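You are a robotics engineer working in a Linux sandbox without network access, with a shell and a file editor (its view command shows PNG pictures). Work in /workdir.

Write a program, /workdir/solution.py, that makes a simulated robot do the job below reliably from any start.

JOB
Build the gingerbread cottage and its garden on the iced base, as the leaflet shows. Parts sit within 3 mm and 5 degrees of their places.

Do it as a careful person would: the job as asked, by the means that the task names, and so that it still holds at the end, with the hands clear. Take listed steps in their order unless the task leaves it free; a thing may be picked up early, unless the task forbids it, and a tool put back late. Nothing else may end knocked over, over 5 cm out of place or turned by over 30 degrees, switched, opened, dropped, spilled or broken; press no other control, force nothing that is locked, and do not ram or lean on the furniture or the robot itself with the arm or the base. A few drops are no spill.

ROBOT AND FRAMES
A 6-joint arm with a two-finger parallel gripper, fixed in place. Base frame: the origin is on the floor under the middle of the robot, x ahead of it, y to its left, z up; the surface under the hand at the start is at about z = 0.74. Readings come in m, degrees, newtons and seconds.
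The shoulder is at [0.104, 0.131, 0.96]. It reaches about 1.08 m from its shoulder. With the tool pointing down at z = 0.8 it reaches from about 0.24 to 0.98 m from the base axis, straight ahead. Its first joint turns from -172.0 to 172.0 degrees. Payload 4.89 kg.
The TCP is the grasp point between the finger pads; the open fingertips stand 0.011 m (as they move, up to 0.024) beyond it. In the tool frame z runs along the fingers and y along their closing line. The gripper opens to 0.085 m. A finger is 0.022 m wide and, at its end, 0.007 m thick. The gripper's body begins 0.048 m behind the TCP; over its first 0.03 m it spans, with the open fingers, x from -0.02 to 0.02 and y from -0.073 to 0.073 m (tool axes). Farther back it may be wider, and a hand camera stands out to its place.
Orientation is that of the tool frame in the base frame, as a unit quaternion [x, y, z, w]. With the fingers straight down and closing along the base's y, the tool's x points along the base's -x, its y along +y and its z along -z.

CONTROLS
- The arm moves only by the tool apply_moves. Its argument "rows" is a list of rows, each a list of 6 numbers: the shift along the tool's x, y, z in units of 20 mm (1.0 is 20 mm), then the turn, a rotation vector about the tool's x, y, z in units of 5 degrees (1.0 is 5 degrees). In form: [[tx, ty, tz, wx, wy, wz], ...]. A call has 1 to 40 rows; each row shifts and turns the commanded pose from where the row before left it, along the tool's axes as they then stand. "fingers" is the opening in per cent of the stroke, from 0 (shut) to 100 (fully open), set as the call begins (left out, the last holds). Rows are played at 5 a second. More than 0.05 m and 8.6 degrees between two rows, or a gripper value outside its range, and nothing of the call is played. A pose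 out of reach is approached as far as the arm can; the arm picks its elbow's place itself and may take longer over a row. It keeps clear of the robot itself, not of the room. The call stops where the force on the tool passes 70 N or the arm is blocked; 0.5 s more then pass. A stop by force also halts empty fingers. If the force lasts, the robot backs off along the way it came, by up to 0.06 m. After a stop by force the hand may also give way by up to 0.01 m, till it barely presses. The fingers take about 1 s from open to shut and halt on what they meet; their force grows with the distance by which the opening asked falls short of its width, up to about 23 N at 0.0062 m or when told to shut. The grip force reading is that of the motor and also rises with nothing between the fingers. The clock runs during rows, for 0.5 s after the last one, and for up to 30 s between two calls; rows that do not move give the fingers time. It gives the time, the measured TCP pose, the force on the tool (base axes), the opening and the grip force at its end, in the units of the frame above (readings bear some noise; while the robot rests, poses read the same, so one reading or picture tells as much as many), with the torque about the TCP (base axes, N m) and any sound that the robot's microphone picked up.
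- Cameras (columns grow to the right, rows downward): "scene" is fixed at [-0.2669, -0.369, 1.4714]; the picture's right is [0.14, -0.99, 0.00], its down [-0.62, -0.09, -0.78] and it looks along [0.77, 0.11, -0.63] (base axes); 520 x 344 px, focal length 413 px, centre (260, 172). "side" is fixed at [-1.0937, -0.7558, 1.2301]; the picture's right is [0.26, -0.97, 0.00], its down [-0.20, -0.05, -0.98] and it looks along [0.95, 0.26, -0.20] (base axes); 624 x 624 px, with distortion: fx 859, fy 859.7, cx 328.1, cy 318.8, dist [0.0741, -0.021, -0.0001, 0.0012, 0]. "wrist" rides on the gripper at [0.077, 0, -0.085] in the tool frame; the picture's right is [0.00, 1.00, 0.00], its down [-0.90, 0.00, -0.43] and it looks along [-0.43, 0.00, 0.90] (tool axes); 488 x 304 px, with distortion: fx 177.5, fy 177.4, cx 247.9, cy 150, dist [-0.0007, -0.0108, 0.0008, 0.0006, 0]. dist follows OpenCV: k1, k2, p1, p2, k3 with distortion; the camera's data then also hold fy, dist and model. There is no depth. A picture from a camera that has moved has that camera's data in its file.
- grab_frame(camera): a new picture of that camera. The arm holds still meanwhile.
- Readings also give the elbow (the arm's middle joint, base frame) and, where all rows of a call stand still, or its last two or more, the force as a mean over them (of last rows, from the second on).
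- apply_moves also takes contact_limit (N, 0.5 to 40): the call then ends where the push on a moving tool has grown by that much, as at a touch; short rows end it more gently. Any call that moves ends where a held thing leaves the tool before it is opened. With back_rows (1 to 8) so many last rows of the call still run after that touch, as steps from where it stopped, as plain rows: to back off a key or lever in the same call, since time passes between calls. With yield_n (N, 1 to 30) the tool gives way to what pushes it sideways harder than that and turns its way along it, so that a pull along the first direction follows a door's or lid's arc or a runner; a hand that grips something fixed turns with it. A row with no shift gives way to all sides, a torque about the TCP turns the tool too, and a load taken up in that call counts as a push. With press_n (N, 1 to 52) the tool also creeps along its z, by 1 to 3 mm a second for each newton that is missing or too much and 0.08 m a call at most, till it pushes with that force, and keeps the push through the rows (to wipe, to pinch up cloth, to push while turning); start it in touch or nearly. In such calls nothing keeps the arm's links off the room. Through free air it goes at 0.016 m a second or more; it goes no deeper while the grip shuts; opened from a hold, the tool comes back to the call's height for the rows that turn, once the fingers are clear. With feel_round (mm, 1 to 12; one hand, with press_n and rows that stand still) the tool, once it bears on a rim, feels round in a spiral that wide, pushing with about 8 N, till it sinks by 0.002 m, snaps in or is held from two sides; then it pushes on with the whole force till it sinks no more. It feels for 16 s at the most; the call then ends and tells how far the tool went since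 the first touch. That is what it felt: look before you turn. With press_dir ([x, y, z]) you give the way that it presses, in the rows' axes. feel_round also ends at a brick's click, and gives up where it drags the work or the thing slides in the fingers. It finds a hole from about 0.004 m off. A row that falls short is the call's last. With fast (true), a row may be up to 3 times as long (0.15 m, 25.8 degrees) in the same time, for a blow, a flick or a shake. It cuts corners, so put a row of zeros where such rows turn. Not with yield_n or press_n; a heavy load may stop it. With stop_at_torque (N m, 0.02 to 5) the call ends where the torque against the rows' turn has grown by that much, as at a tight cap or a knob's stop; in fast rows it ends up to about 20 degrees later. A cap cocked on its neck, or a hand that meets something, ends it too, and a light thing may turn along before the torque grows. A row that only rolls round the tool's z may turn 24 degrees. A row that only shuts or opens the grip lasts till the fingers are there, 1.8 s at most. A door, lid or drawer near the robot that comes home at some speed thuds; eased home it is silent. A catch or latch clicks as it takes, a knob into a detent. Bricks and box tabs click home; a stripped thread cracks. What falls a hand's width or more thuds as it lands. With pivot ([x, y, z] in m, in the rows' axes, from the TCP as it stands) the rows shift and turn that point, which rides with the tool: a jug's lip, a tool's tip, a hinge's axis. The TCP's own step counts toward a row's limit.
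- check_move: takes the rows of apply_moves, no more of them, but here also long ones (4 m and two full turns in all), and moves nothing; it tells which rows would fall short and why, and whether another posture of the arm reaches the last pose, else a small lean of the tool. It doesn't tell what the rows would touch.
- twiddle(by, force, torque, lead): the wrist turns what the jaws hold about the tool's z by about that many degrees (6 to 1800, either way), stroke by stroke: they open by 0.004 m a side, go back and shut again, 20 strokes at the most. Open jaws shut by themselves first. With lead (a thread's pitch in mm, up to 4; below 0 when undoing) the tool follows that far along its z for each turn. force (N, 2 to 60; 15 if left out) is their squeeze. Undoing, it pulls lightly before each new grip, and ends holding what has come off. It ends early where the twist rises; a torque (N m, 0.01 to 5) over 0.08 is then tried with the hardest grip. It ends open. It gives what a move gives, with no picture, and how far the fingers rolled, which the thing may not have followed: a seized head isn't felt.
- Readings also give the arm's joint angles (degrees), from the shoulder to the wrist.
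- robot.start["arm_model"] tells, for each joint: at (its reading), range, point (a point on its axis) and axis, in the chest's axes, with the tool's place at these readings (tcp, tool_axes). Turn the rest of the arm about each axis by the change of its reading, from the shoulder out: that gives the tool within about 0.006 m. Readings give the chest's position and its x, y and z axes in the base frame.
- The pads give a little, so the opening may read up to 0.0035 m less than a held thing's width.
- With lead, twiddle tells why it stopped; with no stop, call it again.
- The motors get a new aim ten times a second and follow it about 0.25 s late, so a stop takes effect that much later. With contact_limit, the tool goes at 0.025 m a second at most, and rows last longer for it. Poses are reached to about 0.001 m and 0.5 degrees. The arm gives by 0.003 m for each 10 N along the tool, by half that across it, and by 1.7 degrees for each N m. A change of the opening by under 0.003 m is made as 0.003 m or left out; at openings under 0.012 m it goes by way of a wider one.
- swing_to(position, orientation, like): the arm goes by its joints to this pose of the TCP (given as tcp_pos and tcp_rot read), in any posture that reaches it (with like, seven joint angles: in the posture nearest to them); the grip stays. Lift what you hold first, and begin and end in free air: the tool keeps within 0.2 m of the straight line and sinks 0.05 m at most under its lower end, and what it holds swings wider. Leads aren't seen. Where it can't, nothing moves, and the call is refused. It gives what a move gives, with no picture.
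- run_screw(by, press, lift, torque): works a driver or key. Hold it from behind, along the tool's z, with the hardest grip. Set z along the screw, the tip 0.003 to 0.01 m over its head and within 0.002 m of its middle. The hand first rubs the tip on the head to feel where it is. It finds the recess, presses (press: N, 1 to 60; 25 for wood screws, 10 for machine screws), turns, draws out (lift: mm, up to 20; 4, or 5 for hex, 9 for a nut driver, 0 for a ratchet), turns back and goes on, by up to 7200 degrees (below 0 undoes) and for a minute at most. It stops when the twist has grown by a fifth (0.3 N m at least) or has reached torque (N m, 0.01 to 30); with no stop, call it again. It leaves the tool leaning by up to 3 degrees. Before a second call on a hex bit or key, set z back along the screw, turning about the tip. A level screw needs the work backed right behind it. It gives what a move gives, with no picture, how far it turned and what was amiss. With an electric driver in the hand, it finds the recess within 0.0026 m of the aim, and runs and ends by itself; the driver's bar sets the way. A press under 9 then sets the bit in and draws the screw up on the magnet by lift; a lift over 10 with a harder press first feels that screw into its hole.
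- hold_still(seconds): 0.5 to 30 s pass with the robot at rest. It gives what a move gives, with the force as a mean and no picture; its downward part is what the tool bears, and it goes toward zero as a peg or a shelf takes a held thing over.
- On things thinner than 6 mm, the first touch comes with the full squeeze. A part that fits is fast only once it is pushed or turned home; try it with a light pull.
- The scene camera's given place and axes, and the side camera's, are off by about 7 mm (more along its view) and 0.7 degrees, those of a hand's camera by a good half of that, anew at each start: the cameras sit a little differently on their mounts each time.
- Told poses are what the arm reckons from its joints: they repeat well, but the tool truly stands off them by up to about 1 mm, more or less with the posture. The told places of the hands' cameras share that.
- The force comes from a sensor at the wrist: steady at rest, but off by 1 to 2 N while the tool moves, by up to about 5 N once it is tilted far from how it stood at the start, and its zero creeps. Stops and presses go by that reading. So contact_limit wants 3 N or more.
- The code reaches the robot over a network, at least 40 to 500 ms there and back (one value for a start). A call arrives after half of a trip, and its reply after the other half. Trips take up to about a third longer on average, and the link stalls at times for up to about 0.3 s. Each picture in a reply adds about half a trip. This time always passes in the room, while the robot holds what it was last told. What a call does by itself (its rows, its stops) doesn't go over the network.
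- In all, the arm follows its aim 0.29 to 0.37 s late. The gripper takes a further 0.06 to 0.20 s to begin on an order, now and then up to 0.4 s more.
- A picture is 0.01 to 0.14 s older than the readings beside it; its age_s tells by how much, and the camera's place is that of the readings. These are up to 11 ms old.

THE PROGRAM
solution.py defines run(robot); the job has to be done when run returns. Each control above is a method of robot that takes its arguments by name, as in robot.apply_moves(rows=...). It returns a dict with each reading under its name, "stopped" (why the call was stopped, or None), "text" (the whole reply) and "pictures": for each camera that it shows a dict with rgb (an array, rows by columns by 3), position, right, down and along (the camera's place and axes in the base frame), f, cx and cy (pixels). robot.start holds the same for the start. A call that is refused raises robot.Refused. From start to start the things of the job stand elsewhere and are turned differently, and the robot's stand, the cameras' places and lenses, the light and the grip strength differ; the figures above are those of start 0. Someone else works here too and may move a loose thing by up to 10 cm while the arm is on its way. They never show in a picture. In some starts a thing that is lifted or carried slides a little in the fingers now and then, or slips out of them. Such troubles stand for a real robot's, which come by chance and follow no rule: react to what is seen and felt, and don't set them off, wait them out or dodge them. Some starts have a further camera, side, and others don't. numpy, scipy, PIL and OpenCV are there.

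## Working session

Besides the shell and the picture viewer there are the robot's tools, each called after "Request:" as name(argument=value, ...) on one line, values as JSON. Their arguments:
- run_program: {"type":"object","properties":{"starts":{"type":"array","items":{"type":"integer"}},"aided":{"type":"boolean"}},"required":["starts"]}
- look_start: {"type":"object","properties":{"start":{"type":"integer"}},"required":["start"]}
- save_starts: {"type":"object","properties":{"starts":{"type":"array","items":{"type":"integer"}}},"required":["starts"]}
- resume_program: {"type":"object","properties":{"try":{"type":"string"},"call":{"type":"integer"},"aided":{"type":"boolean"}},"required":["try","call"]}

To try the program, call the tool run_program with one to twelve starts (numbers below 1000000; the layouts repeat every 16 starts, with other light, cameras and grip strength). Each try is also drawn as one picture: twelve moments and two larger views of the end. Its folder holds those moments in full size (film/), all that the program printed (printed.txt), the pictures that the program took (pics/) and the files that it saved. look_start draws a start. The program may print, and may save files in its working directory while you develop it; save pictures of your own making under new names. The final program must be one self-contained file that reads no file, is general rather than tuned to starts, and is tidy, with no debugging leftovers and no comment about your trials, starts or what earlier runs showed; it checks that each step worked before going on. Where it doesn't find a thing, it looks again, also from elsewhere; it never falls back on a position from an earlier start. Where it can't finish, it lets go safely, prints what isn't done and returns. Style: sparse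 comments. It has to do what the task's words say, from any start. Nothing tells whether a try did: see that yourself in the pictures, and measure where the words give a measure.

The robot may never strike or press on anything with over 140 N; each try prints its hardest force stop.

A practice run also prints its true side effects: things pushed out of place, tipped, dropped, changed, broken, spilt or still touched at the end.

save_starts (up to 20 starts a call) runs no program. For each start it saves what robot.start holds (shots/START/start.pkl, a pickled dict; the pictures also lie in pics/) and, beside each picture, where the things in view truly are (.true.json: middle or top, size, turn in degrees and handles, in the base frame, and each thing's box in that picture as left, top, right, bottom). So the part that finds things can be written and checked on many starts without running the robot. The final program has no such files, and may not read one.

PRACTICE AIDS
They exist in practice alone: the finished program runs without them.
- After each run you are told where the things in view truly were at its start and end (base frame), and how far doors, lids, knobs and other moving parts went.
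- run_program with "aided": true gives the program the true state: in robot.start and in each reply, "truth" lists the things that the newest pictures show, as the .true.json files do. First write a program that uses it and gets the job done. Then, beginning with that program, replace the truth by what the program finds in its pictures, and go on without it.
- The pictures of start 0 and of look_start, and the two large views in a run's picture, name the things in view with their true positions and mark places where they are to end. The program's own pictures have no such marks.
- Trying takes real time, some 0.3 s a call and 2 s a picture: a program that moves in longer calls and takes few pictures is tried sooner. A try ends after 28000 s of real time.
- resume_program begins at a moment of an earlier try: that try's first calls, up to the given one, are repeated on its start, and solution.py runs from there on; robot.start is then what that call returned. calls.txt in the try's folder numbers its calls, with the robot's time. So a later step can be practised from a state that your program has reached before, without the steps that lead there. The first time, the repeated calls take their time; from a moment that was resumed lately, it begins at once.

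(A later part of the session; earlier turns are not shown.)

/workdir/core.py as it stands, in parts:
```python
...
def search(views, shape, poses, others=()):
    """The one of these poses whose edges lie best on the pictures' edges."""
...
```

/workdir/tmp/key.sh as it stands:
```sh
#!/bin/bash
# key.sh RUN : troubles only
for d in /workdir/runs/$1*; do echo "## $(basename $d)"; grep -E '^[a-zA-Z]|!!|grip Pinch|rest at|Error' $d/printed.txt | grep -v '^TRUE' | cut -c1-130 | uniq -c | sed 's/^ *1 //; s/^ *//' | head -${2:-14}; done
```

Request:
run_program(starts=[7], aided=true)

```text
start 7: the program ran to its end; ended at 11 s after 138 calls; force stops 0; side effects: none; picture: runs/032_start7/film.png
truly, at the start (base frame, m): gingerbread wall middle [0.633, 0.003, 0.783], turned -135.0 degrees; gingerbread wall middle [0.682, -0.046, 0.783], turned -135.0 degrees; door gable middle [0.732, -0.096, 0.809], turned -135.0 degrees; window gable middle [0.781, -0.145, 0.809], turned -135.0 degrees; gingerbread roof middle [0.258, -0.385, 0.763], turned -45.0 degrees; gingerbread roof middle [0.329, -0.456, 0.763], turned -45.0 degrees; striped candy stick middle [0.212, -0.502, 0.77], turned -135.0 degrees; notched tree biscuit middle [0.406, -0.513, 0.791], turned -135.0 degrees; pointed tree biscuit middle [0.336, -0.583, 0.802], turned -135.0 degrees; orange lollipop middle [0.739, -0.249, 0.756], turned -112.0 degrees; iced cottage base middle [0.491, -0.279, 0.759], turned -135.0 degrees; grey biscuit board middle [0.491, -0.279, 0.755], turned -135.0 degrees; cottage leaflet middle [0.865, -0.396, 0.873], turned -147.0 degrees
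truly, at the end (base frame, m): gingerbread wall middle [0.633, 0.003, 0.783], turned -135.0 degrees; gingerbread wall middle [0.682, -0.046, 0.783], turned -135.0 degrees; door gable middle [0.732, -0.096, 0.809], turned -135.0 degrees; window gable middle [0.781, -0.145, 0.809], turned -135.0 degrees; gingerbread roof middle [0.258, -0.385, 0.763], turned -45.0 degrees; gingerbread roof middle [0.329, -0.456, 0.763], turned -45.0 degrees; striped candy stick middle [0.212, -0.502, 0.77], turned -135.0 degrees; notched tree biscuit middle [0.406, -0.513, 0.791], turned -135.0 degrees; pointed tree biscuit middle [0.336, -0.583, 0.802], turned -135.0 degrees; orange lollipop middle [0.739, -0.249, 0.756], turned -112.0 degrees; iced cottage base middle [0.491, -0.279, 0.759], turned -135.0 degrees; grey biscuit board middle [0.491, -0.279, 0.755], turned -135.0 degrees; cottage leaflet middle [0.865, -0.396, 0.873], turned -147.0 degrees
                                                                                                                                                                                                                                                                                                                                                                                                                                                                                                                                                                                                                                                                                                                                                                                                                                                                                                                                                                                                                                                                                                                                                                                                                                                                                                                                                                                                                                                                                                     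                                                                                                                                                                                                                                                                                                                                                                                                                                                                                                                                                                                                                                                                                                                                                                                                                                                                                                              
END t=0 cpu 4 views 0 not done: ['right wall', 'left wall', 'window gable', 'door gable', 'left roof', 'right roof', 'candy stick', 'notched tree', 'pointed tree', 'lollipop']
```

```bash
cd /workdir && head -3 runs/032_start7/printed.txt | cut -c1-1500; grep -v 'every row' runs/032_start7/printed.txt | sed -n 3,200p | cut -c1-200 | grep -v 'reached' | head -70
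```

```text
{'at': [-35.35, 2.49, 0.0, 103.76, 106.25, 90.0, -35.35], 'range': [[-170.0, 170.0], [-95.0, 112.0], [0.0, 0.0], [2.0, 164.0], [-66.0, 273.0], [-170.0, 170.0], [-175.0, 175.0]], 'point': [[0.06, 0.0, 0.0], [0.1398, 0.1126, 0.0], [0.1398, 0.1126, 0.0], [0.0791, -0.005, 0.4246], [0.3861, -0.2227, 0.3149], [0.4596, -0.1191, 0.3149], [0.5411, -0.177, 0.2149]], 'axis': [[0.0, 0.0, 1.0], [0.5785, 0.8157, 0.0], [0.0, 0.0, 0.0], [0.5785, 0.8157, 0.0], [-0.5785, -0.8157, 0.0], [-0.8157, 0.5785, 0.0001], [-0.0001, 0.0, -1.0]], 'slides': [False, False, False, False, False, False, False], 'tcp': [0.5411, -0.177, 0.0728], 'tool_axes': [[-1.0, 0.0, 0.0001], [0.0, 1.0, 0.0], [-0.0001, 0.0, -1.0]]}
{'stopped': None, 'text': 'every row is in reach', 'every row is in reach': '', 'truth': [{'name': 'gingerbread wall', 'centre': [0.633, 0.003, 0.783], 'size': [0.116, 0.007, 0.066], 'yaw': -135.0, 'tilt': 0, 'foot_top_z': [0.75, 0.816]}, {'name': 'gingerbread wall', 'centre': [0.682, -0.046, 0.783], 'size': [0.116, 0.007, 0.066], 'yaw': -135.0, 'tilt': 0, 'foot_top_z': [0.75, 0.816]}, {'name': 'door gable', 'centre': [0.732, -0.096, 0.809], 'size': [0.141, 0.007, 0.118], 'yaw': -135.0, 'tilt': 0, 'foot_top_z': [0.75, 0.868]}, {'name': 'window gable', 'centre': [0.781, -0.145, 0.809], 'size': [0.141, 0.007, 0.118], 'yaw': -135.0, 'tilt': 0, 'foot_top_z': [0.75, 0.868]}, {'name': 'gingerbread roof', 'centre': [0.258, -0.385, 0.763], 'size': [0.076, 0.124, 0.026], 'yaw': -45.0, 'tilt': 0, 'foot_top_z': [0.75, 0.776]}, {'name': 'gingerbread roof', 'centre': [0.329, -0.456, 0.763], 'size': [0.076, 0.124, 0.026], 'yaw': -45.0, 'tilt': 0, 'foot_top_z': [0.75, 0.776]}, {'name': 'striped candy stick', 'centre': [0.212, -0.502, 0.77], 'size': [0.012, 0.12, 0.012], 'yaw': -135.0, 'tilt': 0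, 'foot_top_z': [0.764, 0.776]}, {'name': 'notched tree biscuit', 'centre': [0.406, -0.513, 0.791], 'size': [0.064, 0.007, 0.082], 'yaw': -135.0, 'tilt': 0, 'foot_top_z': [0.75, 0.832]}, {'name': 'pointed tree biscuit', 'centre': [0.336, -0.583, 0.802], 'size': [0.064, 0.007, 0.104], 'yaw': -135.0, 'tilt': 0, 'foot_top_z': [0.75, 0.854]}, {'name': 'orange lollipop', 'centre': [0.739, -0.249, 0.756], '
200 -120 30 90 0 [-78.  13.   0. 141. 154.  90. -33.] 28 every row is in reach 
200 -120 200 90 50 no route
350 -120 30 90 50 [-121.   39.    0.  153.  208.   42.  -69.] 18 would fall short: row 15, 16, 17, 18 (row 15: the arm would meet the robot's body; short by 0.005 m and 1.0 degrees; no clear posture r
350 -120 200 90 50 [-121.   -8.    0.  149.  157.   42.  -69.] 16 would fall short: row 14, 15, 16 (row 14: the arm would meet the robot's body; short by 0.012 m and 2.0 degrees; no clear posture reac
450 -120 30 90 50 [-125.   36.    0.  140.  188.   41.  -74.] 21 would fall short: row 16, 17, 18, 19, 20, 21 (row 16: the arm would meet the robot's body; short by 0.029 m and 3.0 degrees; no clear p
450 -120 200 180 50 [-111.   29.    0.   83.   65.   72. -164.] 19 would fall short: row 18, 19 (row 18: the arm would meet the robot's body; short by 0.024 m and 3.0 degrees; another posture of the a
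450 -120 200 90 50 [-125.    3.    0.  137.  152.   41.  -74.] 19 would fall short: row 14, 15, 16, 17, 18, 19 (row 14: the arm would meet the robot's body; short by 0.005 m and 1.0 degrees; no clear 
450 120 200 -90 50 no route
525 -120 30 90 50 [-126.   37.    0.  130.  177.   41.  -77.] 23 would fall short: row 16, 17, 18, 19, 20, 21, 22, 23 (row 16: the arm would meet the robot's body; short by 0.025 m and 2.0 degrees; no
525 -120 200 180 50 [-113.   38.    0.   70.   59.   74. -166.] 22 would fall short: row 19, 20, 21, 22 (row 19: the arm would meet the robot's body; short by 0.029 m and 3.0 degrees; another posture 
525 -120 200 90 50 [-126.   11.    0.  127.  148.   41.  -77.] 22 would fall short: row 15, 16, 17, 18, 19, 20, 21, 22 (row 15: the arm would meet the robot's body; short by 0.009 m and 1.0 degrees; n
525 0 200 90 50 [-112.   21.    0.  117.  163.   45.  -57.] 22 would fall short: row 21, 22 (row 21: the arm would meet the robot's body; short by 0.006 m and 1.0 degrees; no clear posture reaches the
525 120 30 -90 50 no route
525 120 200 180 50 no route
525 120 200 -90 50 no route
                                                                                                                                                                                                        
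END t=0 cpu 4 views 0 not done: ['right wall', 'left wall', 'window gable', 'door gable', 'left roof', 'right roof', 'candy stick', 'notched tree', 'pointed tree', 'lollipop']
```

```bash
cd /workdir && grep 'every row is in reach' runs/032_start7/printed.txt | grep -v truth | python3 -c "
import sys,re
rows=[]
for l in sys.stdin:
    m=re.search(r'\[(.*?)\]',l); j=[float(v) for v in m.group(1).split()]
    rows.append((j,l[:24]))
rows.sort()
for j,l in rows[:25]: print(j,l)
"
python3 - <<'EOF'
import pickle,glob,numpy as np
for r in sorted(glob.glob('/workdir/runs/03[01]*'))+sorted(glob.glob('/workdir/runs/029*')):
    try: L=pickle.load(open(r+'/log.pkl','rb'))
    except Exception as e: print(r,e); continue
    J=np.array([c['joint angles'] for c in L['calls']])
    print(r[-12:], J.min(0).round(), J.max(0).round(), np.round(L['fits'][-1][6][:3,3]))
    for c in L['calls']:
        if 'robot\'s body' in c['text']:
            print('    body at',c['joint angles']); break
EOF
```

```text
[-113.0, 49.0, 0.0, 78.0, 78.0, 74.0, -166.0] 525 -120 30 180 50 [-113
[-112.0, 44.0, 0.0, 118.0, 186.0, 45.0, -57.0] 525 0 30 90 50 [-112.   
[-111.0, 42.0, 0.0, 91.0, 86.0, 72.0, -164.0] 450 -120 30 180 50 [-111
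[-109.0, 16.0, 0.0, 126.0, 170.0, 47.0, -53.0] 450 0 200 90 50 [-109.  
[-109.0, 42.0, 0.0, 127.0, 197.0, 47.0, -53.0] 450 0 30 90 50 [-109.   
[-107.0, 20.0, 0.0, 98.0, 72.0, 69.0, -161.0] 350 -120 200 180 50 [-10
[-107.0, 35.0, 0.0, 106.0, 94.0, 69.0, -161.0] 350 -120 30 180 50 [-107
[-106.0, 14.0, 0.0, 104.0, 118.0, 90.0, -151.0] 525 -120 200 180 0 [-106
[-106.0, 14.0, 0.0, 104.0, 118.0, 90.0, -61.0] 525 -120 200 90 0 [-106.
[-106.0, 29.0, 0.0, 113.0, 142.0, 90.0, -151.0] 525 -120 30 180 0 [-106.
[-106.0, 29.0, 0.0, 113.0, 142.0, 90.0, -61.0] 525 -120 30 90 0 [-106. 
[-105.0, 48.0, 0.0, 51.0, 54.0, 67.0, -160.0] 525 0 200 180 50 [-105. 
[-105.0, 57.0, 0.0, 61.0, 72.0, 67.0, -160.0] 525 0 30 180 50 [-105.  
[-102.0, 7.0, 0.0, 112.0, 119.0, 90.0, -147.0] 450 -120 200 180 0 [-102
[-102.0, 7.0, 0.0, 112.0, 119.0, 90.0, -57.0] 450 -120 200 90 0 [-102.
[-102.0, 10.0, 0.0, 136.0, 180.0, 50.0, -45.0] 350 0 200 90 50 [-102.  
[-102.0, 25.0, 0.0, 121.0, 146.0, 90.0, -147.0] 450 -120 30 180 0 [-102.
[-102.0, 25.0, 0.0, 121.0, 146.0, 90.0, -57.0] 450 -120 30 90 0 [-102. 
[-102.0, 40.0, 0.0, 67.0, 62.0, 65.0, -157.0] 450 0 200 180 50 [-102. 
[-102.0, 43.0, 0.0, 137.0, 212.0, 50.0, -45.0] 350 0 30 90 50 [-102.   
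[-102.0, 50.0, 0.0, 75.0, 80.0, 65.0, -157.0] 450 0 30 180 50 [-102.  
[-101.0, 32.0, 0.0, 102.0, 167.0, 50.0, -44.0] 525 120 200 90 50 [-101.
[-101.0, 51.0, 0.0, 102.0, 186.0, 50.0, -44.0] 525 120 30 90 50 [-101. 
[-98.0, 72.0, 0.0, 32.0, 60.0, 62.0, -154.0] 525 120 30 180 50 [ -98.
[-97.0, 7.0, 0.0, 116.0, 79.0, 62.0, -154.0] 200 -120 200 180 50 [ -9
s/030_start0 [ -84.   -1.    0.   52.   84.   49. -169.] [-16.  58.   0. 126. 168. 132. 121.] [ 528. -316.  750.]
s/030_start1 [ -92.    6.    0.   60.   88.   52. -166.] [-26.  55.   0. 117. 150. 134. 116.] [ 456. -456.  750.]
s/030_start4 [ -77.    7.    0.   42.   88.   47. -165.] [-13.  60.   0. 120. 178. 131. 125.] [ 599. -316.  749.]
s/030_start7 [ -88.   -4.    0.   74.   98.   48. -156.] [-13.  41.   0. 139. 165. 131. 161.] [ 493. -279.  749.]
s/031_start1 [ -92.    6.    0.   70.   88.   54. -151.] [-15.  45.   0. 143. 233. 140. 108.] [ 456. -456.  749.]
/031_start10 [ -81.    9.    0.   38.   87.   48. -127.] [  6.  60.   0. 120. 180. 133. 169.] [ 597. -385.  749.]
s/031_start3 [ -81.   -4.    0.   21.   47.   39. -130.] [  5.  72.   0. 133. 152. 144. 126.] [ 563. -279.  749.]
s/031_start7 [-112.   -4.    0.   79.   78.   49. -110.] [-13.  46.   0. 133. 187. 107. 121.] [ 493. -279.  749.]
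    body at [-111.0, 32.2, 0.0, 128.4, 187.2, 51.1, -50.9]
s/031_start8 [-117.   -2.    0.   19.   38.   43. -160.] [-20.  68.   0. 148. 242. 141. 161.] [ 492. -420.  749.]
s/031_start9 [-112.  -12.    0.   18.   54.   21. -170.] [-15.  66.   0. 121. 221. 120. 169.] [ 564. -349.  749.]
    body at [-112.4, 32.6, 0.0, 106.4, 135.7, 41.5, -26.8]
s/029_start0 [-77.  -1.   0.  63.  74.  80. -96.] [-16.  47.   0. 127. 153. 141. 121.] [ 528. -316.  750.]
s/029_start1 [ -91.    6.    0.    1.   66.   51. -109.] [-27.  68.   0. 117. 150. 140. 107.] [ 456. -456.  750.]
s/029_start2 [ -83.   -9.    0.   57.   92.   79. -108.] [-12.  50.   0. 141. 152. 106. 125.] [ 563. -279.  750.]
s/029_start4 [-70.   5.   0.  45.  82.  80. -90.] [-14.  57.   0. 124. 149. 136. 155.] [ 599. -316.  749.]
s/029_start5 [-56.   5.   0.  68.  92.  80. -99.] [-26.  45.   0. 108. 147. 107. 117.] [ 562. -423.  750.]
s/029_start6 [ -94.    1.    0.   56.   95.   79. -119.] [-22.  50.   0. 128. 151. 107. 116.] [ 528. -386.  749.]
```

```bash
cd /workdir && bash tmp/key.sh 030 30 | cut -c1-150;  bash tmp/key.sh 029 30 | cut -c1-150
```

```text
## 030_start0
rest at [-177.9, 95.4, 14.4] [68.6, 69.8, -68.5]
!! t=534.6 ['the forearm leant on something, up to 6 N']
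!! t=540.2 ['heard: thud', 'stopped in row 6: the held thing left the tool; the commanded pose is now the measured one']
lollipop: it slipped out of the fingers
The cottage and its garden are built.
END t=686 cpu 39 views 91 not done: []
## 030_start1
The cottage and its garden are built.
END t=831 cpu 40 views 115 not done: []
## 030_start4
2 lollipop: the hand has no room to take it
lollipop: the fingers met something
rest at [-180.0, -21.6, 32.9] [45.2, 48.4, -76.6]
lollipop: no way is free
The cottage and its garden are built.
END t=818 cpu 46 views 107 not done: []
## 030_start7
The cottage and its garden are built.
END t=603 cpu 36 views 75 not done: []
## 029_start0
4 left roof: it did not come to lie on the gables
Stopped: the left roof could not be put in its place. Not done: left roof, right roof, candy stick, notched tree, pointed tree, lo
END t=269 cpu 15 views 35 not done: ['left roof', 'right roof', 'candy stick', 'notched tree', 'pointed tree', 'lollipop']
## 029_start1
right roof: it was not found
left roof: no viewpoint is free
!! t=373.1 ['out of reach, approached as far as the arm can: row 4 (row 4: joint 3 at its end (1 is at the shoulder); short by 0
!! t=374.5 ['out of reach, approached as far as the arm can: row 3 (row 3: joint 3 at its end (1 is at the shoulder); short by 0
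left roof: no viewpoint is free
!! t=377.5 ['out of reach, approached as far as the arm can: row 3 (row 3: joint 3 at its end (1 is at the shoulder); short by 0
!! t=378.9 ['out of reach, approached as far as the arm can: row 3 (row 3: joint 3 at its end (1 is at the shoulder); short by 0
left roof: no viewpoint is free
!! t=382.3 ['out of reach, approached as far as the arm can: row 3 (row 3: joint 3 at its end (1 is at the shoulder); short by 0
!! t=383.7 ['out of reach, approached as far as the arm can: row 3 (row 3: joint 3 at its end (1 is at the shoulder); short by 0
left roof: no viewpoint is free
!! t=386.9 ['out of reach, approached as far as the arm can: row 3 (row 3: joint 3 at its end (1 is at the shoulder); short by 0
!! t=388.3 ['out of reach, approached as far as the arm can: row 3 (row 3: joint 3 at its end (1 is at the shoulder); short by 0
left roof: no viewpoint is free
!! t=391.6 ['out of reach, approached as far as the arm can: row 3 (row 3: joint 3 at its end (1 is at the shoulder); short by 0
!! t=393.0 ['out of reach, approached as far as the arm can: row 3 (row 3: joint 3 at its end (1 is at the shoulder); short by 0
left roof: no viewpoint is free
!! t=396.3 ['out of reach, approached as far as the arm can: row 3 (row 3: joint 3 at its end (1 is at the shoulder); short by 0
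!! t=397.7 ['out of reach, approached as far as the arm can: row 3 (row 3: joint 3 at its end (1 is at the shoulder); short by 0
left roof: no viewpoint is free
!! t=400.9 ['out of reach, approached as far as the arm can: row 3 (row 3: joint 3 at its end (1 is at the shoulder); short by 0
!! t=402.3 ['out of reach, approached as far as the arm can: row 3 (row 3: joint 3 at its end (1 is at the shoulder); short by 0
left roof: no viewpoint is free
!! t=405.7 ['out of reach, approached as far as the arm can: row 3 (row 3: joint 3 at its end (1 is at the shoulder); short by 0
!! t=407.1 ['out of reach, approached as far as the arm can: row 3 (row 3: joint 3 at its end (1 is at the shoulder); short by 0
Stopped: the left roof could not be put in its place. Not done: left roof, right roof, candy stick, notched tree, pointed tree, lo
The hand could not be taken away: a pose is out of reach.
END t=407 cpu 25 views 57 not done: ['left roof', 'right roof', 'candy stick', 'notched tree', 'pointed tree', 'lollipop']
## 029_start2
!! t=181.3 ['stopped in row 12: the held thing left the tool; the commanded pose is now the measured one']
door gable: it slipped out of the fingers
3 door gable: it was not found
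door gable: the fingers did not close on it
door gable: the hand has no room to take it
Stopped: the door gable could not be put in its place. Not done: door gable, left roof, right roof, candy stick, notched tree, poi
END t=1490 cpu 282 views 280 not done: ['door gable', 'left roof', 'right roof', 'candy stick', 'notched tree', 'pointed tree', 'l
## 029_start4
4 left roof: it did not come to lie on the gables
Stopped: the left roof could not be put in its place. Not done: left roof, right roof, candy stick, notched tree, pointed tree, lo
END t=351 cpu 20 views 40 not done: ['left roof', 'right roof', 'candy stick', 'notched tree', 'pointed tree', 'lollipop']
## 029_start5
!! t=49.6 ['stopped in row 23: the held thing left the tool; the commanded pose is now the measured one']
right wall: it slipped out of the fingers
4 right wall: the hand has no room to take it
Stopped: the right wall could not be put in its place. Not done: right wall, left wall, window gable, door gable, left roof, right
END t=134 cpu 11 views 22 not done: ['right wall', 'left wall', 'window gable', 'door gable', 'left roof', 'right roof', 'candy st
## 029_start6
!! t=147.2 ['stopped in row 11: the held thing left the tool; the commanded pose is now the measured one']
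window gable: it slipped out of the fingers
2 window gable: it was not found
3 window gable: the hand has no room to take it
Stopped: the window gable could not be put in its place. Not done: window gable, door gable, left roof, right roof, candy stick, n
END t=1049 cpu 188 views 183 not done: ['window gable', 'door gable', 'left roof', 'right roof', 'candy stick', 'notched tree', 'p
```

View /workdir/runs/031_start9/film.png

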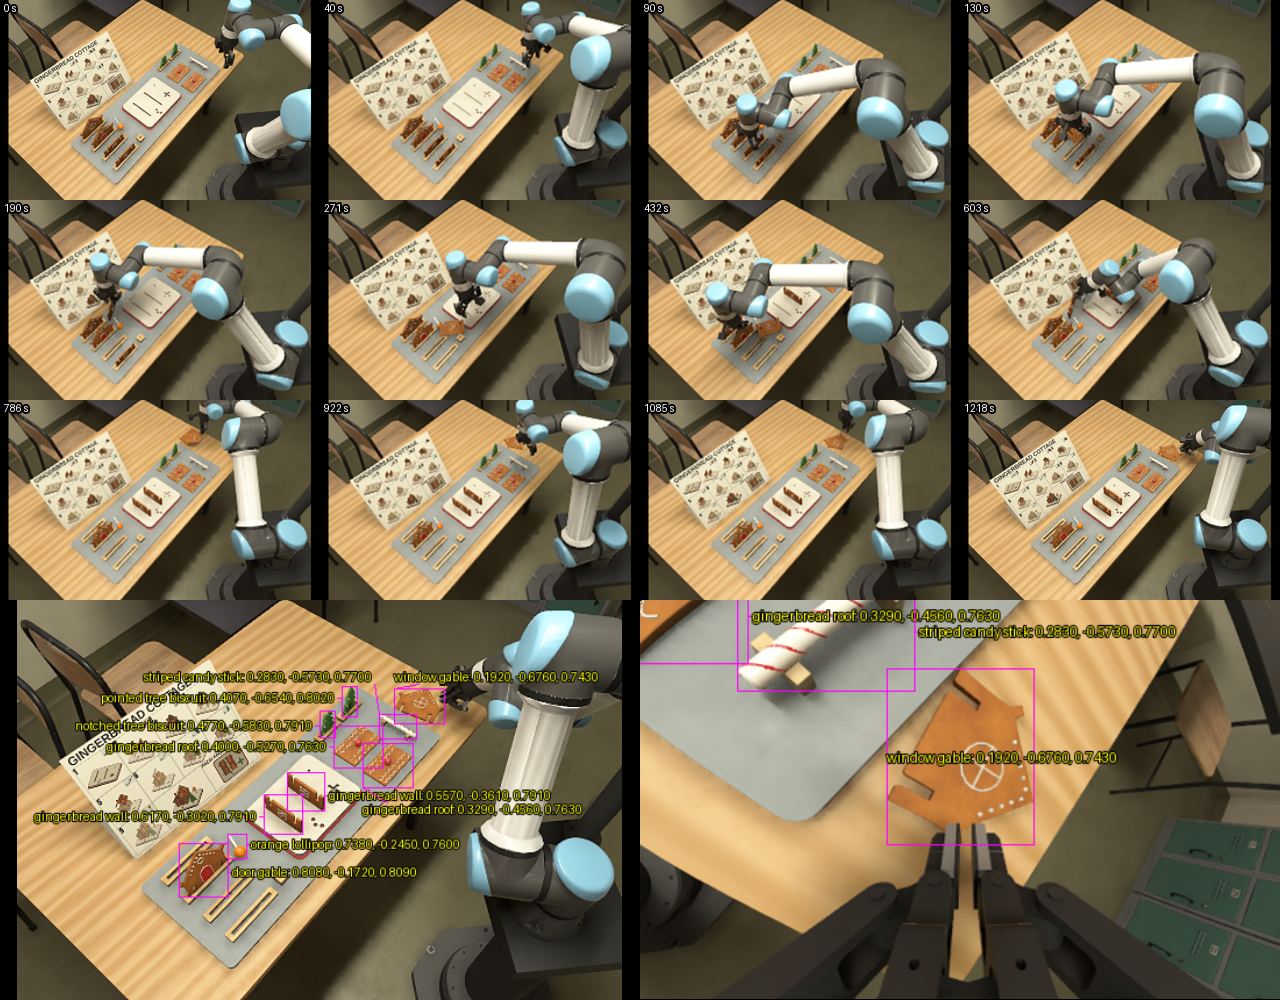

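```bash
cd /workdir && for r in 031_start1 031_start3 031_start8 031_start9 031_start7; do echo "## $r"; grep -A16 'grip Pinch' runs/$r/printed.txt | grep -E 'grip Pinch|grasped|  T v|fit#|feel|FOUND|slipped' | cut -c1-170 | head -50; done
```

```text
## 031_start1
  grip Pinch w 9.9 [-71.8, 25.4, 70.8] [98.0, 69.3, -0.0] tilt 51
  fit#51 GABLE v[68, 69, 70, 71] 0.80 by [-0.0, -0.2, 0.0] [-0.0, 0.0, -0.1] at [-153.0, -98.4, 23.9] [105.8, -11.9, -24.7]
  feel left 0.00 [-0.  -0.1  0.1]  [ 0.6 -0.2 -1.3] w 23.2 g 0.0
  grasped w 9.9 g 9.4 held [56.6, 1.2, 85.8] [-98.3, -68.9, -0.1]
  T v72 true-est [ -3.4   6.2 -12.5] tilt 92
  fit#52 GABLE v[72] 0.50 by [-0.7, 0.0, 0.3] [-1.3, 0.4, 0.3] at [-158.2, -91.3, 28.1] [97.3, -2.1, -29.6]
  T v73 true-est [  7.2  -0.9 -13.6] tilt 13
  fit#53 GABLE v[73] 0.30 by [-0.8, 1.0, 1.4] [1.2, 2.1, -1.5] at [-179.5, 6.8, 20.3] [-3.1, -0.4, 115.8]
  feel left 3.21 [-0.6  2.8 -1.6] stop [-1.1 -0.5 -0.9] w 9.3 g 7.7
  fit#54 GABLE v[74] 0.32 by [-0.5, 1.2, 1.5] [0.6, -0.3, 0.3] at [-183.0, 2.3, 2.1] [2.9, 3.9, 120.4]
  fit#55 GABLE v[74, 75] 0.22 by [-1.2, -0.2, -0.0] [-0.2, 1.1, 0.3] at [-180.5, 0.8, 0.5] [-2.0, -1.3, 120.4]
  fit#56 GABLE v[78, 79, 80] 0.36 by [0.9, 0.9, -0.7] [-0.7, -0.4, 1.2] at [-163.1, 17.1, -8.1] [68.4, -39.1, -61.7]
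  grip Pinch w 9.9 [75.0, 20.7, 74.0] [-96.8, -116.4, 67.8] tilt 53
  fit#80 GABLE v[93, 94, 95, 96] 0.85 by [-0.0, -0.0, 0.1] [0.0, -0.0, -0.1] at [-166.1, 6.7, 4.3] [62.7, -45.9, -59.5]
  feel left 5.07 [ 4.4 -0.9 -2.5] stop [-1.4 -1.2 -0.2] w 23.5 g 0.1
  grasped w 9.3 g 20.1 held [24.5, -0.5, 104.5] [97.0, 116.1, -67.8]
  T v97 true-est [ 0.4  0.2 -2.6] tilt 72
  fit#81 GABLE v[97] 0.76 by [1.9, 1.5, -0.7] [2.2, -1.8, 0.2] at [-165.1, 8.3, 24.0] [61.7, -48.6, -59.0]
  T v98 true-est [ 2.5 -5.5  0.6] tilt 3
  fit#82 GABLE v[98] 0.68 by [0.5, 0.1, -0.9] [1.4, -1.9, -0.2] at [-183.5, 7.5, 19.5] [-2.6, 0.1, -117.1]
  feel left 0.00 [0.4 0.3 0.1]  [-1.5 -0.3 -1. ] w 9.3 g 20.2
  fit#83 GABLE v[99] 0.40 by [-0.4, -0.2, -3.1] [0.6, -0.4, -1.0] at [-182.6, -4.1, -6.6] [-4.1, 5.7, -121.0]
  fit#84 GABLE v[99, 100] 0.34 by [-0.6, -0.1, 0.8] [-0.5, 0.3, -0.5] at [-182.1, -4.1, -2.8] [-2.3, 4.4, -120.6]
  fit#85 GABLE v[105, 106, 107] 0.81 by [0.6, -1.7, 0.9] [-1.3, 0.1, 0.1] at [-177.5, -14.3, 0.3] [0.5, -0.0, 60.7]
## 031_start3
  grip Pinch w 9.9 [-73.4, 23.4, 72.4] [99.6, 76.6, 8.7] tilt 55
  fit#67 GABLE v[68, 69, 70, 71] 0.79 by [0.1, 0.1, -0.0] [-0.0, -0.0, 0.1] at [-268.5, 15.2, 15.3] [89.9, -0.1, -0.1]
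  feel left 2.50 [ 1.8  0.1 -1.7] stop [-0.2 -0.4  0.6] w 23.6 g 0.1
  grasped w 8.8 g 22.4 held [41.1, 0.8, 97.3] [-99.6, -76.5, -8.7]
  T v72 true-est [-2.   6.7 -1.8] tilt 88
  fit#68 GABLE v[72] 0.35 by [-0.2, -1.2, -0.4] [-1.0, -0.1, 0.1] at [-270.8, 13.5, 39.8] [84.5, 3.2, -3.5]
  T v73 true-est [-2.9  4.4 -9.6] tilt 7
  fit#69 GABLE v[73] 0.32 by [-0.4, 0.0, -1.2] [0.4, 0.4, 1.3] at [-176.5, 92.2, 27.0] [3.5, -4.3, -114.4]
  feel left 2.44 [-1.1  1.2 -2. ] stop [-2.5 -0.4  2.4] w 8.8 g 22.3
  fit#70 GABLE v[74] 0.36 by [-0.1, 0.6, 1.4] [0.2, 0.4, -0.1] at [-178.7, 91.1, 1.2] [-0.3, 1.0, -120.0]
  fit#71 GABLE v[74, 75] 0.31 by [0.1, 1.1, 0.9] [1.0, -0.2, 0.4] at [-178.3, 90.7, 0.7] [-0.4, -0.2, -119.5]
  fit#72 GABLE v[78, 79, 80] 0.77 by [-0.0, 0.4, 0.5] [-0.4, -0.0, 0.4] at [-194.7, 97.6, 11.7] [66.2, 48.4, 45.8]
  grip Pinch w 9.9 [73.4, 23.4, 72.4] [-93.9, -122.0, 78.8] tilt 55
  fit#78 GABLE v[78, 79, 80, 81] 0.78 by [0.0, -0.1, -0.1] [0.0, -0.1, 0.1] at [-194.7, 97.7, 11.6] [66.3, 48.2, 45.9]
  feel left 0.00 [-0.5  0.1 -0.5]  [-2.3  0.   1.1] w 23.2 g 0.1
  grasped w 9.2 g 24.2 held [42.9, -1.5, 96.3] [93.9, 121.9, -78.8]
  T v82 true-est [-6.3  7.1 -0.6] tilt 80
  fit#79 GABLE v[82] 0.32 by [-0.6, -1.1, -0.6] [-0.0, 0.3, -0.8] at [-189.0, 103.2, 58.5] [68.9, 57.1, 35.4]
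  T v83 true-est [-2.8  2.5 -9.7] tilt 6
  fit#80 GABLE v[83] 0.43 by [1.0, 0.2, -0.6] [-1.1, 0.3, 0.5] at [-173.1, -46.5, 18.0] [-2.4, -4.0, 123.6]
  feel left 2.66 [-0.9 -2.1 -1.4] stop [ 1.2 -0.7  0.5] w 9.2 g 24.6
  fit#81 GABLE v[84] 0.80 by [0.9, 2.5, -0.5] [1.8, -0.7, -1.7] at [-182.4, -45.2, -0.3] [0.4, -0.2, 118.2]
  fit#82 GABLE v[84, 85] 0.76 by [0.4, 1.5, 0.0] [1.2, 0.1, -1.8] at [-181.3, -45.2, 0.3] [-0.8, -0.4, 118.1]
## 031_start8
  grip Pinch w 13.8 [52.5, 25.5, 63.7] [100.8, 100.8, -41.8] tilt 45
  fit#19 WALL v[26, 27, 28, 29] 0.70 by [-0.4, 0.0, 0.0] [-0.1, 0.1, 0.0] at [-48.4, 5.4, 21.1] [53.3, 88.8, 89.5]
  feel left 2.09 [ 1.4  0.9 -1.5] stop [-0.9  0.5  1.1] w 18.0 g 0.0
  grasped w 13.6 g 13.9 held [29.0, -53.6, 61.2] [-100.4, -100.8, 41.8]
  T v30 true-est [1.2 2.6 1.1] tilt 90
  fit#20 WALL v[30] 0.73 by [1.6, 2.4, -0.5] [-0.9, 0.0, 1.8] at [-48.6, 6.7, 49.6] [55.5, 89.4, 90.1]
  T v31 true-est [ 2.3 -2.6  0.3] tilt 0
  fit#21 WALL v[31] 0.75 by [2.3, 0.6, -0.1] [-2.0, 0.0, -0.4] at [-180.7, -1.6, 24.9] [0.0, -0.1, -120.6]
  feel left 2.64 [-2.  -0.1 -1.7] stop [-1.2 -0.1 -0.2] w 13.6 g 13.4
  fit#22 WALL v[32] 0.83 by [-0.3, 3.0, -0.0] [2.9, 0.1, -0.7] at [-177.2, -1.0, -0.5] [-0.1, 0.7, -120.8]
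  fit#23 WALL v[32, 33] 0.74 by [-0.4, 3.1, 0.2] [2.9, -0.1, -0.5] at [-177.1, -1.0, -0.3] [-0.4, 0.6, -120.6]
  grip Pinch w 9.9 [-73.4, 23.4, 72.4] [99.6, 76.6, 8.7] tilt 55
  fit#56 GABLE v[58, 59, 60, 61] 0.79 by [0.1, 0.1, -0.1] [0.1, -0.0, 0.0] at [-31.3, -36.8, 21.3] [89.8, -1.4, -1.8]
  feel left 1.53 [ 1.2 -0.  -1. ] stop [ 0.1 -0.2  0.8] w 23.5 g 0.1
  grasped w 9.2 g 11.0 held [41.9, 0.6, 96.9] [-99.5, -76.7, -8.8]
  T v62 true-est [  1.1  -1.  -10.6] tilt 80
  fit#57 GABLE v[62] 0.83 by [0.7, -1.9, 0.4] [-1.1, 0.6, 0.3] at [-30.9, -38.2, 29.5] [80.3, 5.4, -7.6]
door gable: it slipped out of the fingers
  feel left 0.00 [0.4 0.2 0. ]  [0.6 0.1 0.2] w 23.5 g 0.0
  feel left 0.00 [ 0.4  0.7 -0.1]  [ 0.7 -0.6 -0.1] w 23.5 g 0.1
  fit#58 GABLE v[67, 68, 69] 0.37 by [0.1, -2.6, 0.1] [-1.6, 0.0, -0.9] at [-21.5, -66.8, -16.9] [82.1, -22.5, 11.3]
  fit#59 GABLE v[67, 68, 69] 0.21 by [0.2, 2.2, -0.2] [1.4, -0.6, -0.1] at [-39.6, -183.1, -5.2] [-14.8, 117.6, 105.0]
  fit#60 GABLE v[67, 68, 69] 0.37 by [0.2, -2.2, -0.3] [-1.3, 0.0, -1.1] at [-21.5, -66.8, -16.8] [82.2, -22.5, 11.3]
  fit#61 GABLE v[67, 68, 69] 0.19 by [-0.3, 0.4, -0.4] [0.2, -0.5, -0.3] at [-38.6, -183.8, -6.4] [-15.6, 116.6, 105.8]
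  grip Pinch w 9.9 [-71.8, 25.4, 70.8] [98.0, 69.3, -0.0] tilt 59
  fit#88 GABLE v[75, 76, 77, 78] 0.79 by [0.1, 0.0, 0.1] [-0.1, -0.1, 0.1] at [-34.4, -71.0, 29.4] [108.0, -1.2, -1.4]
  feel left 0.00 [-0.2  0.1 -0.6]  [-0.2  0.1  0. ] w 23.1 g 0.1
  grasped w 9.2 g 22.2 held [56.3, 1.4, 86.3] [-98.0, -69.6, 0.1]
  T v79 true-est [1.  3.4 0.3] tilt 106
  fit#89 GABLE v[79] 0.44 by [-0.4, 1.5, -0.1] [-0.1, -0.2, -1.3] at [-34.0, -68.7, 53.9] [109.2, -1.5, -1.6]
  T v80 true-est [ 2.9  1.3 -8.6] tilt 7
  fit#90 GABLE v[80] 0.39 by [-0.4, -1.2, -0.3] [-2.0, -0.3, 0.1] at [-173.4, -2.4, 29.3] [-3.4, -6.7, 115.5]
  feel left 2.86 [-1.6  1.4 -2.1] stop [-0.7  0.   0.1] w 9.2 g 21.3
  fit#91 GABLE v[81] 0.27 by [0.5, 0.7, 0.9] [-0.6, -0.1, 1.4] at [-183.1, 3.9, 1.1] [1.8, 2.1, 121.2]
  fit#92 GABLE v[81, 82] 0.17 by [0.1, -0.3, 0.3] [-0.4, 0.2, 0.3] at [-182.1, 4.0, 0.5] [1.5, 2.5, 120.1]
  fit#93 GABLE v[85, 86, 87] 0.82 by [0.1, 1.0, 0.6] [-0.6, 0.4, -0.2] at [-172.2, 23.2, 8.2] [79.5, -34.3, -45.5]
  grip Pinch w 9.9 [-73.4, 23.4, 72.4] [99.6, 76.6, 8.7] tilt 47
  fit#99 GABLE v[85, 86, 87, 88] 0.75 by [0.3, 0.6, 0.1] [0.5, -0.0, 0.1] at [-172.0, 22.9, 8.8] [79.9, -34.6, -45.3]
  feel left 0.00 [-0.1 -0.2 -0.3]  [0.9 0.  0.6] w 23.1 g 0.1
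  grasped w 9.2 g 19.8 held [43.1, 0.1, 96.0] [-99.4, -76.4, -9.0]
  T v89 true-est [ 3.6  2.1 -2.3] tilt 83
  fit#100 GABLE v[89] 0.58 by [0.4, -2.2, -0.9] [-0.5, 0.7, 0.7] at [-171.2, 23.2, 31.3] [77.9, -31.0, -47.2]
  T v90 true-est [ 1.9 -1.6 -7.2] tilt 6
  fit#101 GABLE v[90] 0.41 by [-0.5, -0.7, -0.9] [-1.1, -0.6, 0.1] at [-177.2, -4.4, 28.6] [-1.9, -4.3, 117.5]
  feel left 1.91 [-0.1  1.4 -1.4] stop [-0.7 -0.3  0.1] w 9.2 g 19.4
  fit#102 GABLE v[91] 0.34 by [-1.4, 0.1, 0.3] [0.3, 1.0, -0.3] at [-182.1, 3.3, -0.4] [-1.1, -0.2, 119.5]
  fit#103 GABLE v[91, 92] 0.26 by [0.3, 0.3, -1.6] [1.1, -0.1, -0.3] at [-183.0, 4.7, -2.3] [-0.0, -0.7, 119.5]
  fit#104 GABLE v[95, 96, 97] 0.70 by [-0.1, 0.0, -0.2] [-0.6, -0.1, -0.2] at [-182.4, 3.4, 19.3] [79.1, -47.8, -42.2]
  grip Pinch w 9.9 [73.4, 23.4, 72.4] [-93.9, -122.0, 78.8] tilt 52
  fit#110 GABLE v[95, 96, 97, 98] 0.74 by [0.1, -0.2, -0.0] [0.0, 0.0, 0.0] at [-182.3, 3.3, 19.1] [79.1, -47.8, -42.2]
## 031_start9
  grip Pinch w 13.8 [52.5, -20.8, 68.4] [-113.4, 113.4, 25.1] tilt 20
  fit#19 WALL v[26, 27, 28, 29] 0.76 by [0.1, -0.0, -0.1] [-0.0, -0.1, 0.1] at [-228.1, -15.0, 0.9] [-44.5, 1.5, -3.0]
  feel left 0.00 [0.7 0.3 0.1]  [-0.2 -0.1  1.6] w 17.7 g 0.1
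  grasped w 13.6 g 7.1 held [13.4, 52.3, 69.6] [113.6, -113.6, -25.5]
  T v30 true-est [2.1 1.2 0.9] tilt 48
  fit#20 WALL v[30] 0.75 by [0.1, 0.3, -0.6] [-0.0, -0.5, -0.8] at [-227.8, -15.0, 29.8] [-48.6, 0.8, -3.3]
  T v31 true-est [ 2.9 -1.6  1.1] tilt 0
  fit#21 WALL v[31] 0.75 by [0.6, -0.6, 0.0] [-0.3, 0.4, 1.1] at [-165.1, 120.1, 24.4] [-0.9, 0.5, 31.3]
  feel left 1.86 [-0.9  0.3 -1.6] stop [ 1.5  0.1 -0.2] w 13.6 g 7.5
  fit#22 WALL v[32] 0.85 by [0.3, -1.1, 0.6] [-0.8, 0.2, -0.5] at [-165.1, 118.6, -0.8] [0.5, 0.1, 29.5]
  fit#23 WALL v[32, 33] 0.89 by [-0.5, -1.5, 1.3] [-0.8, 0.0, -0.5] at [-164.6, 118.3, -0.2] [0.6, -0.1, 29.5]
  grip Pinch w 13.8 [-52.5, 23.5, 66.0] [107.3, 107.3, -33.8] tilt 35
  fit#38 WALL v[44, 45, 46, 47] 0.60 by [0.0, 1.5, -0.1] [1.4, 0.1, 0.6] at [-197.8, -50.2, 8.8] [33.1, 83.8, 117.2]
  feel left 1.92 [ 1.2  0.5 -1.6] stop [1.7 2.3 1.2] w 18.0 g 0.0
  grasped w 13.6 g 6.9 held [20.4, 52.1, 66.4] [-107.5, -107.3, 33.8]
  T v48 true-est [-0.  -2.6  2.5] tilt 73
  fit#39 WALL v[48] 0.84 by [-0.6, -0.5, 0.7] [2.1, 0.9, 2.7] at [-198.8, -52.9, 41.1] [35.5, 86.7, 118.4]
  feel left 0.00 [ 0.1 -0.6 -0.2]  [ 0.4  0.4 -0.1] w 15.3 g 0.1
  feel left 0.00 [-0.  -0.4  0.4]  [0.3 0.3 0.1] w 15.3 g 0.0
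  fit#40 WALL v[51, 52, 53] 0.37 by [-0.6, 1.4, 0.5] [1.3, 0.6, 2.2] at [-195.5, -38.2, -6.4] [11.9, 80.4, 124.4]
  fit#41 WALL v[51, 52, 53] 0.25 by [1.0, 0.4, -0.3] [-0.4, 0.0, -0.1] at [-168.0, 13.6, 23.5] [110.7, -39.7, -9.7]
  fit#42 WALL v[51, 52, 53] 0.39 by [-0.9, 0.9, 1.0] [1.4, 0.3, 0.5] at [-194.6, -37.8, -7.0] [10.3, 79.3, 122.5]
  fit#43 WALL v[51, 52, 53] 0.26 by [0.9, 0.1, -0.5] [-1.3, -0.0, -0.5] at [-167.8, 13.6, 23.5] [110.3, -40.1, -9.6]
  grip Pinch w 13.8 [-52.5, 23.5, 66.0] [107.3, 107.3, -33.8] tilt 39
  fit#76 WALL v[79, 80, 81, 82] 0.84 by [0.1, 0.6, -0.0] [0.8, 0.1, -0.7] at [-200.7, -43.5, 12.1] [29.8, 94.7, 128.8]
  feel left 4.50 [ 3.6  0.3 -2.8] stop [0.7 1.9 0.8] w 18.0 g 0.1
  grasped w 13.6 g 6.5 held [18.7, 52.2, 68.0] [-107.3, -107.3, 33.7]
  T v83 true-est [ 1.7 -1.4  0.5] tilt 74
  fit#77 WALL v[83] 0.80 by [-0.1, -1.3, -0.5] [-0.6, 0.9, -0.7] at [-201.4, -44.5, 41.3] [28.5, 96.7, 127.9]
  T v84 true-est [ 2.7 -1.3  1.4] tilt 2
  fit#78 WALL v[84] 0.69 by [0.3, 0.8, 0.1] [1.5, -0.3, 0.2] at [-166.8, 121.2, 24.3] [-0.7, 0.8, -149.7]
  feel left 2.70 [-2.1  0.2 -1.8] stop [ 2.2  0.4 -0.6] w 13.6 g 6.2
  fit#79 WALL v[85] 0.87 by [-0.3, 1.8, -0.6] [1.6, -0.6, 0.9] at [-164.0, 119.3, -1.3] [-0.5, 0.5, -149.2]
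  fit#80 WALL v[85, 86] 0.73 by [0.5, 1.9, -0.1] [2.1, -0.4, 0.9] at [-163.8, 119.3, -0.8] [-0.4, 0.8, -149.2]
  grip Pinch w 13.8 [-54.5, 27.2, 3.0] [54.3, -54.3, 77.6] tilt 4
  fit#93 GABLE v[94, 95, 96, 97] 0.80 by [0.1, -0.0, 0.0] [-0.1, 0.0, 0.2] at [-71.4, 73.0, 28.2] [8.8, -138.6, -101.0]
  feel left 6.71 [ 2.   0.3 -6.4] stop [-0.7 -0.6 -0.7] w 17.7 g 0.0
  feel left 0.00 [-0.7  0.5 -0.6]  [ 0.3 -0.7 -0.5] w 17.7 g 0.1
  feel left 0.00 [ 0.1 -0.4 -0.3]  [-0.1 -0.2  0.3] w 17.7 g 0.1
  fit#94 GABLE v[98] 0.84 by [0.8, -0.7, 0.7] [0.3, -0.6, 0.2] at [-72.3, 73.4, 27.3] [8.0, -138.6, -101.7]
  fit#95 GABLE v[98, 99] 0.83 by [0.7, -0.3, 0.6] [0.5, -0.7, -0.1] at [-72.2, 73.4, 27.8] [8.3, -138.9, -101.6]
  grip Pinch w 9.9 [68.6, 24.7, 67.6] [41.8, 100.8, -100.8] tilt 18
  fit#96 GABLE v[98, 99, 100] 0.81 by [0.0, 0.3, -0.2] [0.1, -0.0, -0.1] at [-72.2, 73.3, 28.1] [8.4, -139.1, -101.5]
  feel left 0.00 [ 0.6  0.3 -0.3]  [-0.2 -0.6  0.7] w 23.5 g 0.0
  grasped w 9.5 g 15.4 held [96.6, -1.5, 21.0] [-42.0, -101.1, 100.4]
  T v101 true-est [ 1.  -3.1  0.4] tilt 107
  fit#97 GABLE v[101] 0.38 by [-0.7, 0.1, -0.3] [-0.1, 0.2, 1.5] at [-71.9, 76.9, 68.7] [16.1, -147.1, -95.1]
  T v102 true-est [-1.1  3.  -0.6] tilt 90
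  fit#98 GABLE v[102] 0.69 by [-0.5, 3.9, -0.6] [2.0, -0.7, 1.7] at [494.4, 151.5, 15.8] [90.4, -3.0, 2.2]
  feel left 2.45 [ 0.4  0.8 -2.5] stop [-0.5 -0.5  0.2] w 9.5 g 15.5
## 031_start7
  grip Pinch w 13.8 [52.5, 25.5, 63.7] [100.8, 100.8, -41.8] tilt 46
  fit#31 WALL v[36, 37, 38, 39] 0.75 by [-0.2, -0.2, 0.2] [0.0, 0.3, 0.3] at [-120.0, 6.7, 21.7] [51.5, 92.7, 91.6]
  feel left 8.01 [ 5.3  0.2 -6. ] stop [ 0.  -1.  -1.6] w 18.0 g 0.0
  feel left 0.00 [ 0.2  0.2 -0.5]  [ 0.  -1.3 -1.6] w 18.0 g 0.0
  feel left 0.00 [ 0.8 -0.1 -0.8]  [ 0.1 -1.4 -2.6] w 18.0 g 0.1
  fit#32 WALL v[40] 0.79 by [-0.4, -0.5, -0.3] [-2.1, -0.2, -0.2] at [-120.5, 7.1, 21.2] [51.0, 92.0, 91.8]
  fit#33 WALL v[40, 41] 0.82 by [0.4, 0.6, -0.0] [0.9, -0.1, -0.5] at [-120.2, 7.0, 22.2] [51.2, 92.9, 91.1]
  grip Pinch w 13.8 [52.5, 26.8, 61.8] [94.2, 94.2, -49.0] tilt 36
  fit#34 WALL v[40, 41, 42] 0.81 by [-0.0, -0.9, 0.4] [-0.9, 0.0, 0.2] at [-119.9, 7.2, 21.4] [51.0, 92.1, 91.8]
  feel left 6.96 [ 3.8 -0.2 -5.8] stop [-0.3 -1.2 -1.3] w 18.0 g 0.2
  feel left 0.00 [-0.2 -0.6 -0.2]  [-0.1 -0.7 -1.4] w 18.0 g 0.1
  feel left 0.00 [-0.3 -0.3 -0.1]  [-0.1 -0.7 -2.1] w 18.0 g 0.1
  fit#35 WALL v[43] 0.80 by [-0.4, -0.3, -0.4] [-0.9, 0.2, -0.1] at [-120.6, 7.5, 21.1] [50.7, 92.1, 92.0]
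  fit#36 WALL v[43, 44] 0.84 by [-0.5, 0.5, -0.3] [0.7, 0.2, -0.2] at [-120.4, 7.5, 21.9] [51.1, 92.9, 91.4]
  grip Pinch w 13.8 [52.5, 23.5, 66.0] [107.3, 107.3, -33.8] tilt 56
  fit#37 WALL v[43, 44, 45] 0.80 by [0.1, -1.3, 0.6] [-1.4, -0.1, 0.1] at [-120.0, 7.9, 20.6] [50.5, 91.6, 92.4]
  feel left 7.94 [ 6.4  0.1 -4.7] stop [-0.4 -1.2 -1.4] w 18.0 g 0.1
  feel left 0.00 [-0.1 -0.3 -0.2]  [ 0.1 -1.3 -2.1] w 18.0 g 0.1
  feel left 0.00 [ 0.1 -0.2  0.7]  [-0.3 -1.  -1.4] w 18.0 g 0.2
  fit#38 WALL v[46] 0.83 by [-0.5, -0.1, -0.6] [-1.0, 0.2, 0.0] at [-120.7, 8.0, 20.5] [50.2, 91.3, 92.7]
  fit#39 WALL v[46, 47] 0.85 by [-0.6, 1.2, -0.3] [0.6, 0.2, -0.3] at [-120.4, 8.1, 21.8] [50.8, 93.0, 91.4]
  grip Pinch w 66 [11.0, 13.6, 33.0] [-0.0, 127.3, -127.3] tilt 1
  fit#40 WALL v[46, 47, 48] 0.85 by [0.0, -0.0, 0.0] [-0.4, 0.1, 0.3] at [-120.4, 8.1, 21.8] [50.9, 92.6, 91.9]
  feel left 1.81 [ 0.4  0.1 -1.8] stop [-0.6  0.4  1.3] w 79.2 g 0.2
  grasped w 64.5 g 9.1 held [10.3, 32.7, 16.6] [0.1, -127.4, 127.1]
  T v49 true-est [ 0.7 -0.9  1.1] tilt 90
  fit#41 WALL v[49] 0.67 by [0.1, 0.5, -0.4] [-0.6, -0.4, -0.8] at [-121.2, 9.0, 49.0] [51.6, 91.6, 92.6]
  T v50 true-est [-2.5 -0.8  2.1] tilt 90
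  fit#42 WALL v[50] 0.64 by [0.0, -0.0, 0.0] [-0.4, -0.1, 0.1] at [492.6, 63.8, 19.6] [89.6, -0.2, -0.0]
  feel left 1.92 [-0.6 -0.1 -1.9] stop [0.  0.1 1. ] w 64.5 g 9.0
  fit#43 WALL v[51] 0.78 by [0.1, 1.8, -0.2] [2.1, 0.6, 0.4] at [494.9, 63.1, -5.8] [91.4, -0.0, 0.7]
  fit#44 WALL v[51, 52] 0.76 by [-0.5, 0.8, -0.7] [1.5, 0.5, 0.5] at [495.2, 63.6, -6.8] [89.4, -0.1, 0.7]
  grip Pinch w 13.8 [52.5, 25.5, 63.7] [100.8, 100.8, -41.8] tilt 44
  fit#45 WALL v[51, 52, 53] 0.73 by [-0.2, 0.3, 0.3] [0.5, 0.2, 0.1] at [495.0, 63.3, -6.6] [89.8, -0.0, 0.9]
  feel left 1.13 [ 0.6  0.7 -1. ] stop [-1.5  1.6  1.7] w 17.7 g 0.1
  grasped w 13.5 g 8.4 held [28.7, -53.2, 61.1] [-101.1, -100.9, 41.4]
  T v54 true-est [2.3 0.1 0.6] tilt 90
  fit#46 WALL v[54] 0.74 by [0.6, 1.2, 0.1] [0.7, 0.3, -1.0] at [495.3, 62.5, 23.7] [94.5, 1.1, 0.5]
  feel left 23.80 [17.1  0.  16.5] stop [-0.3  1.3  0.5] w 13.5 g 8.2
```

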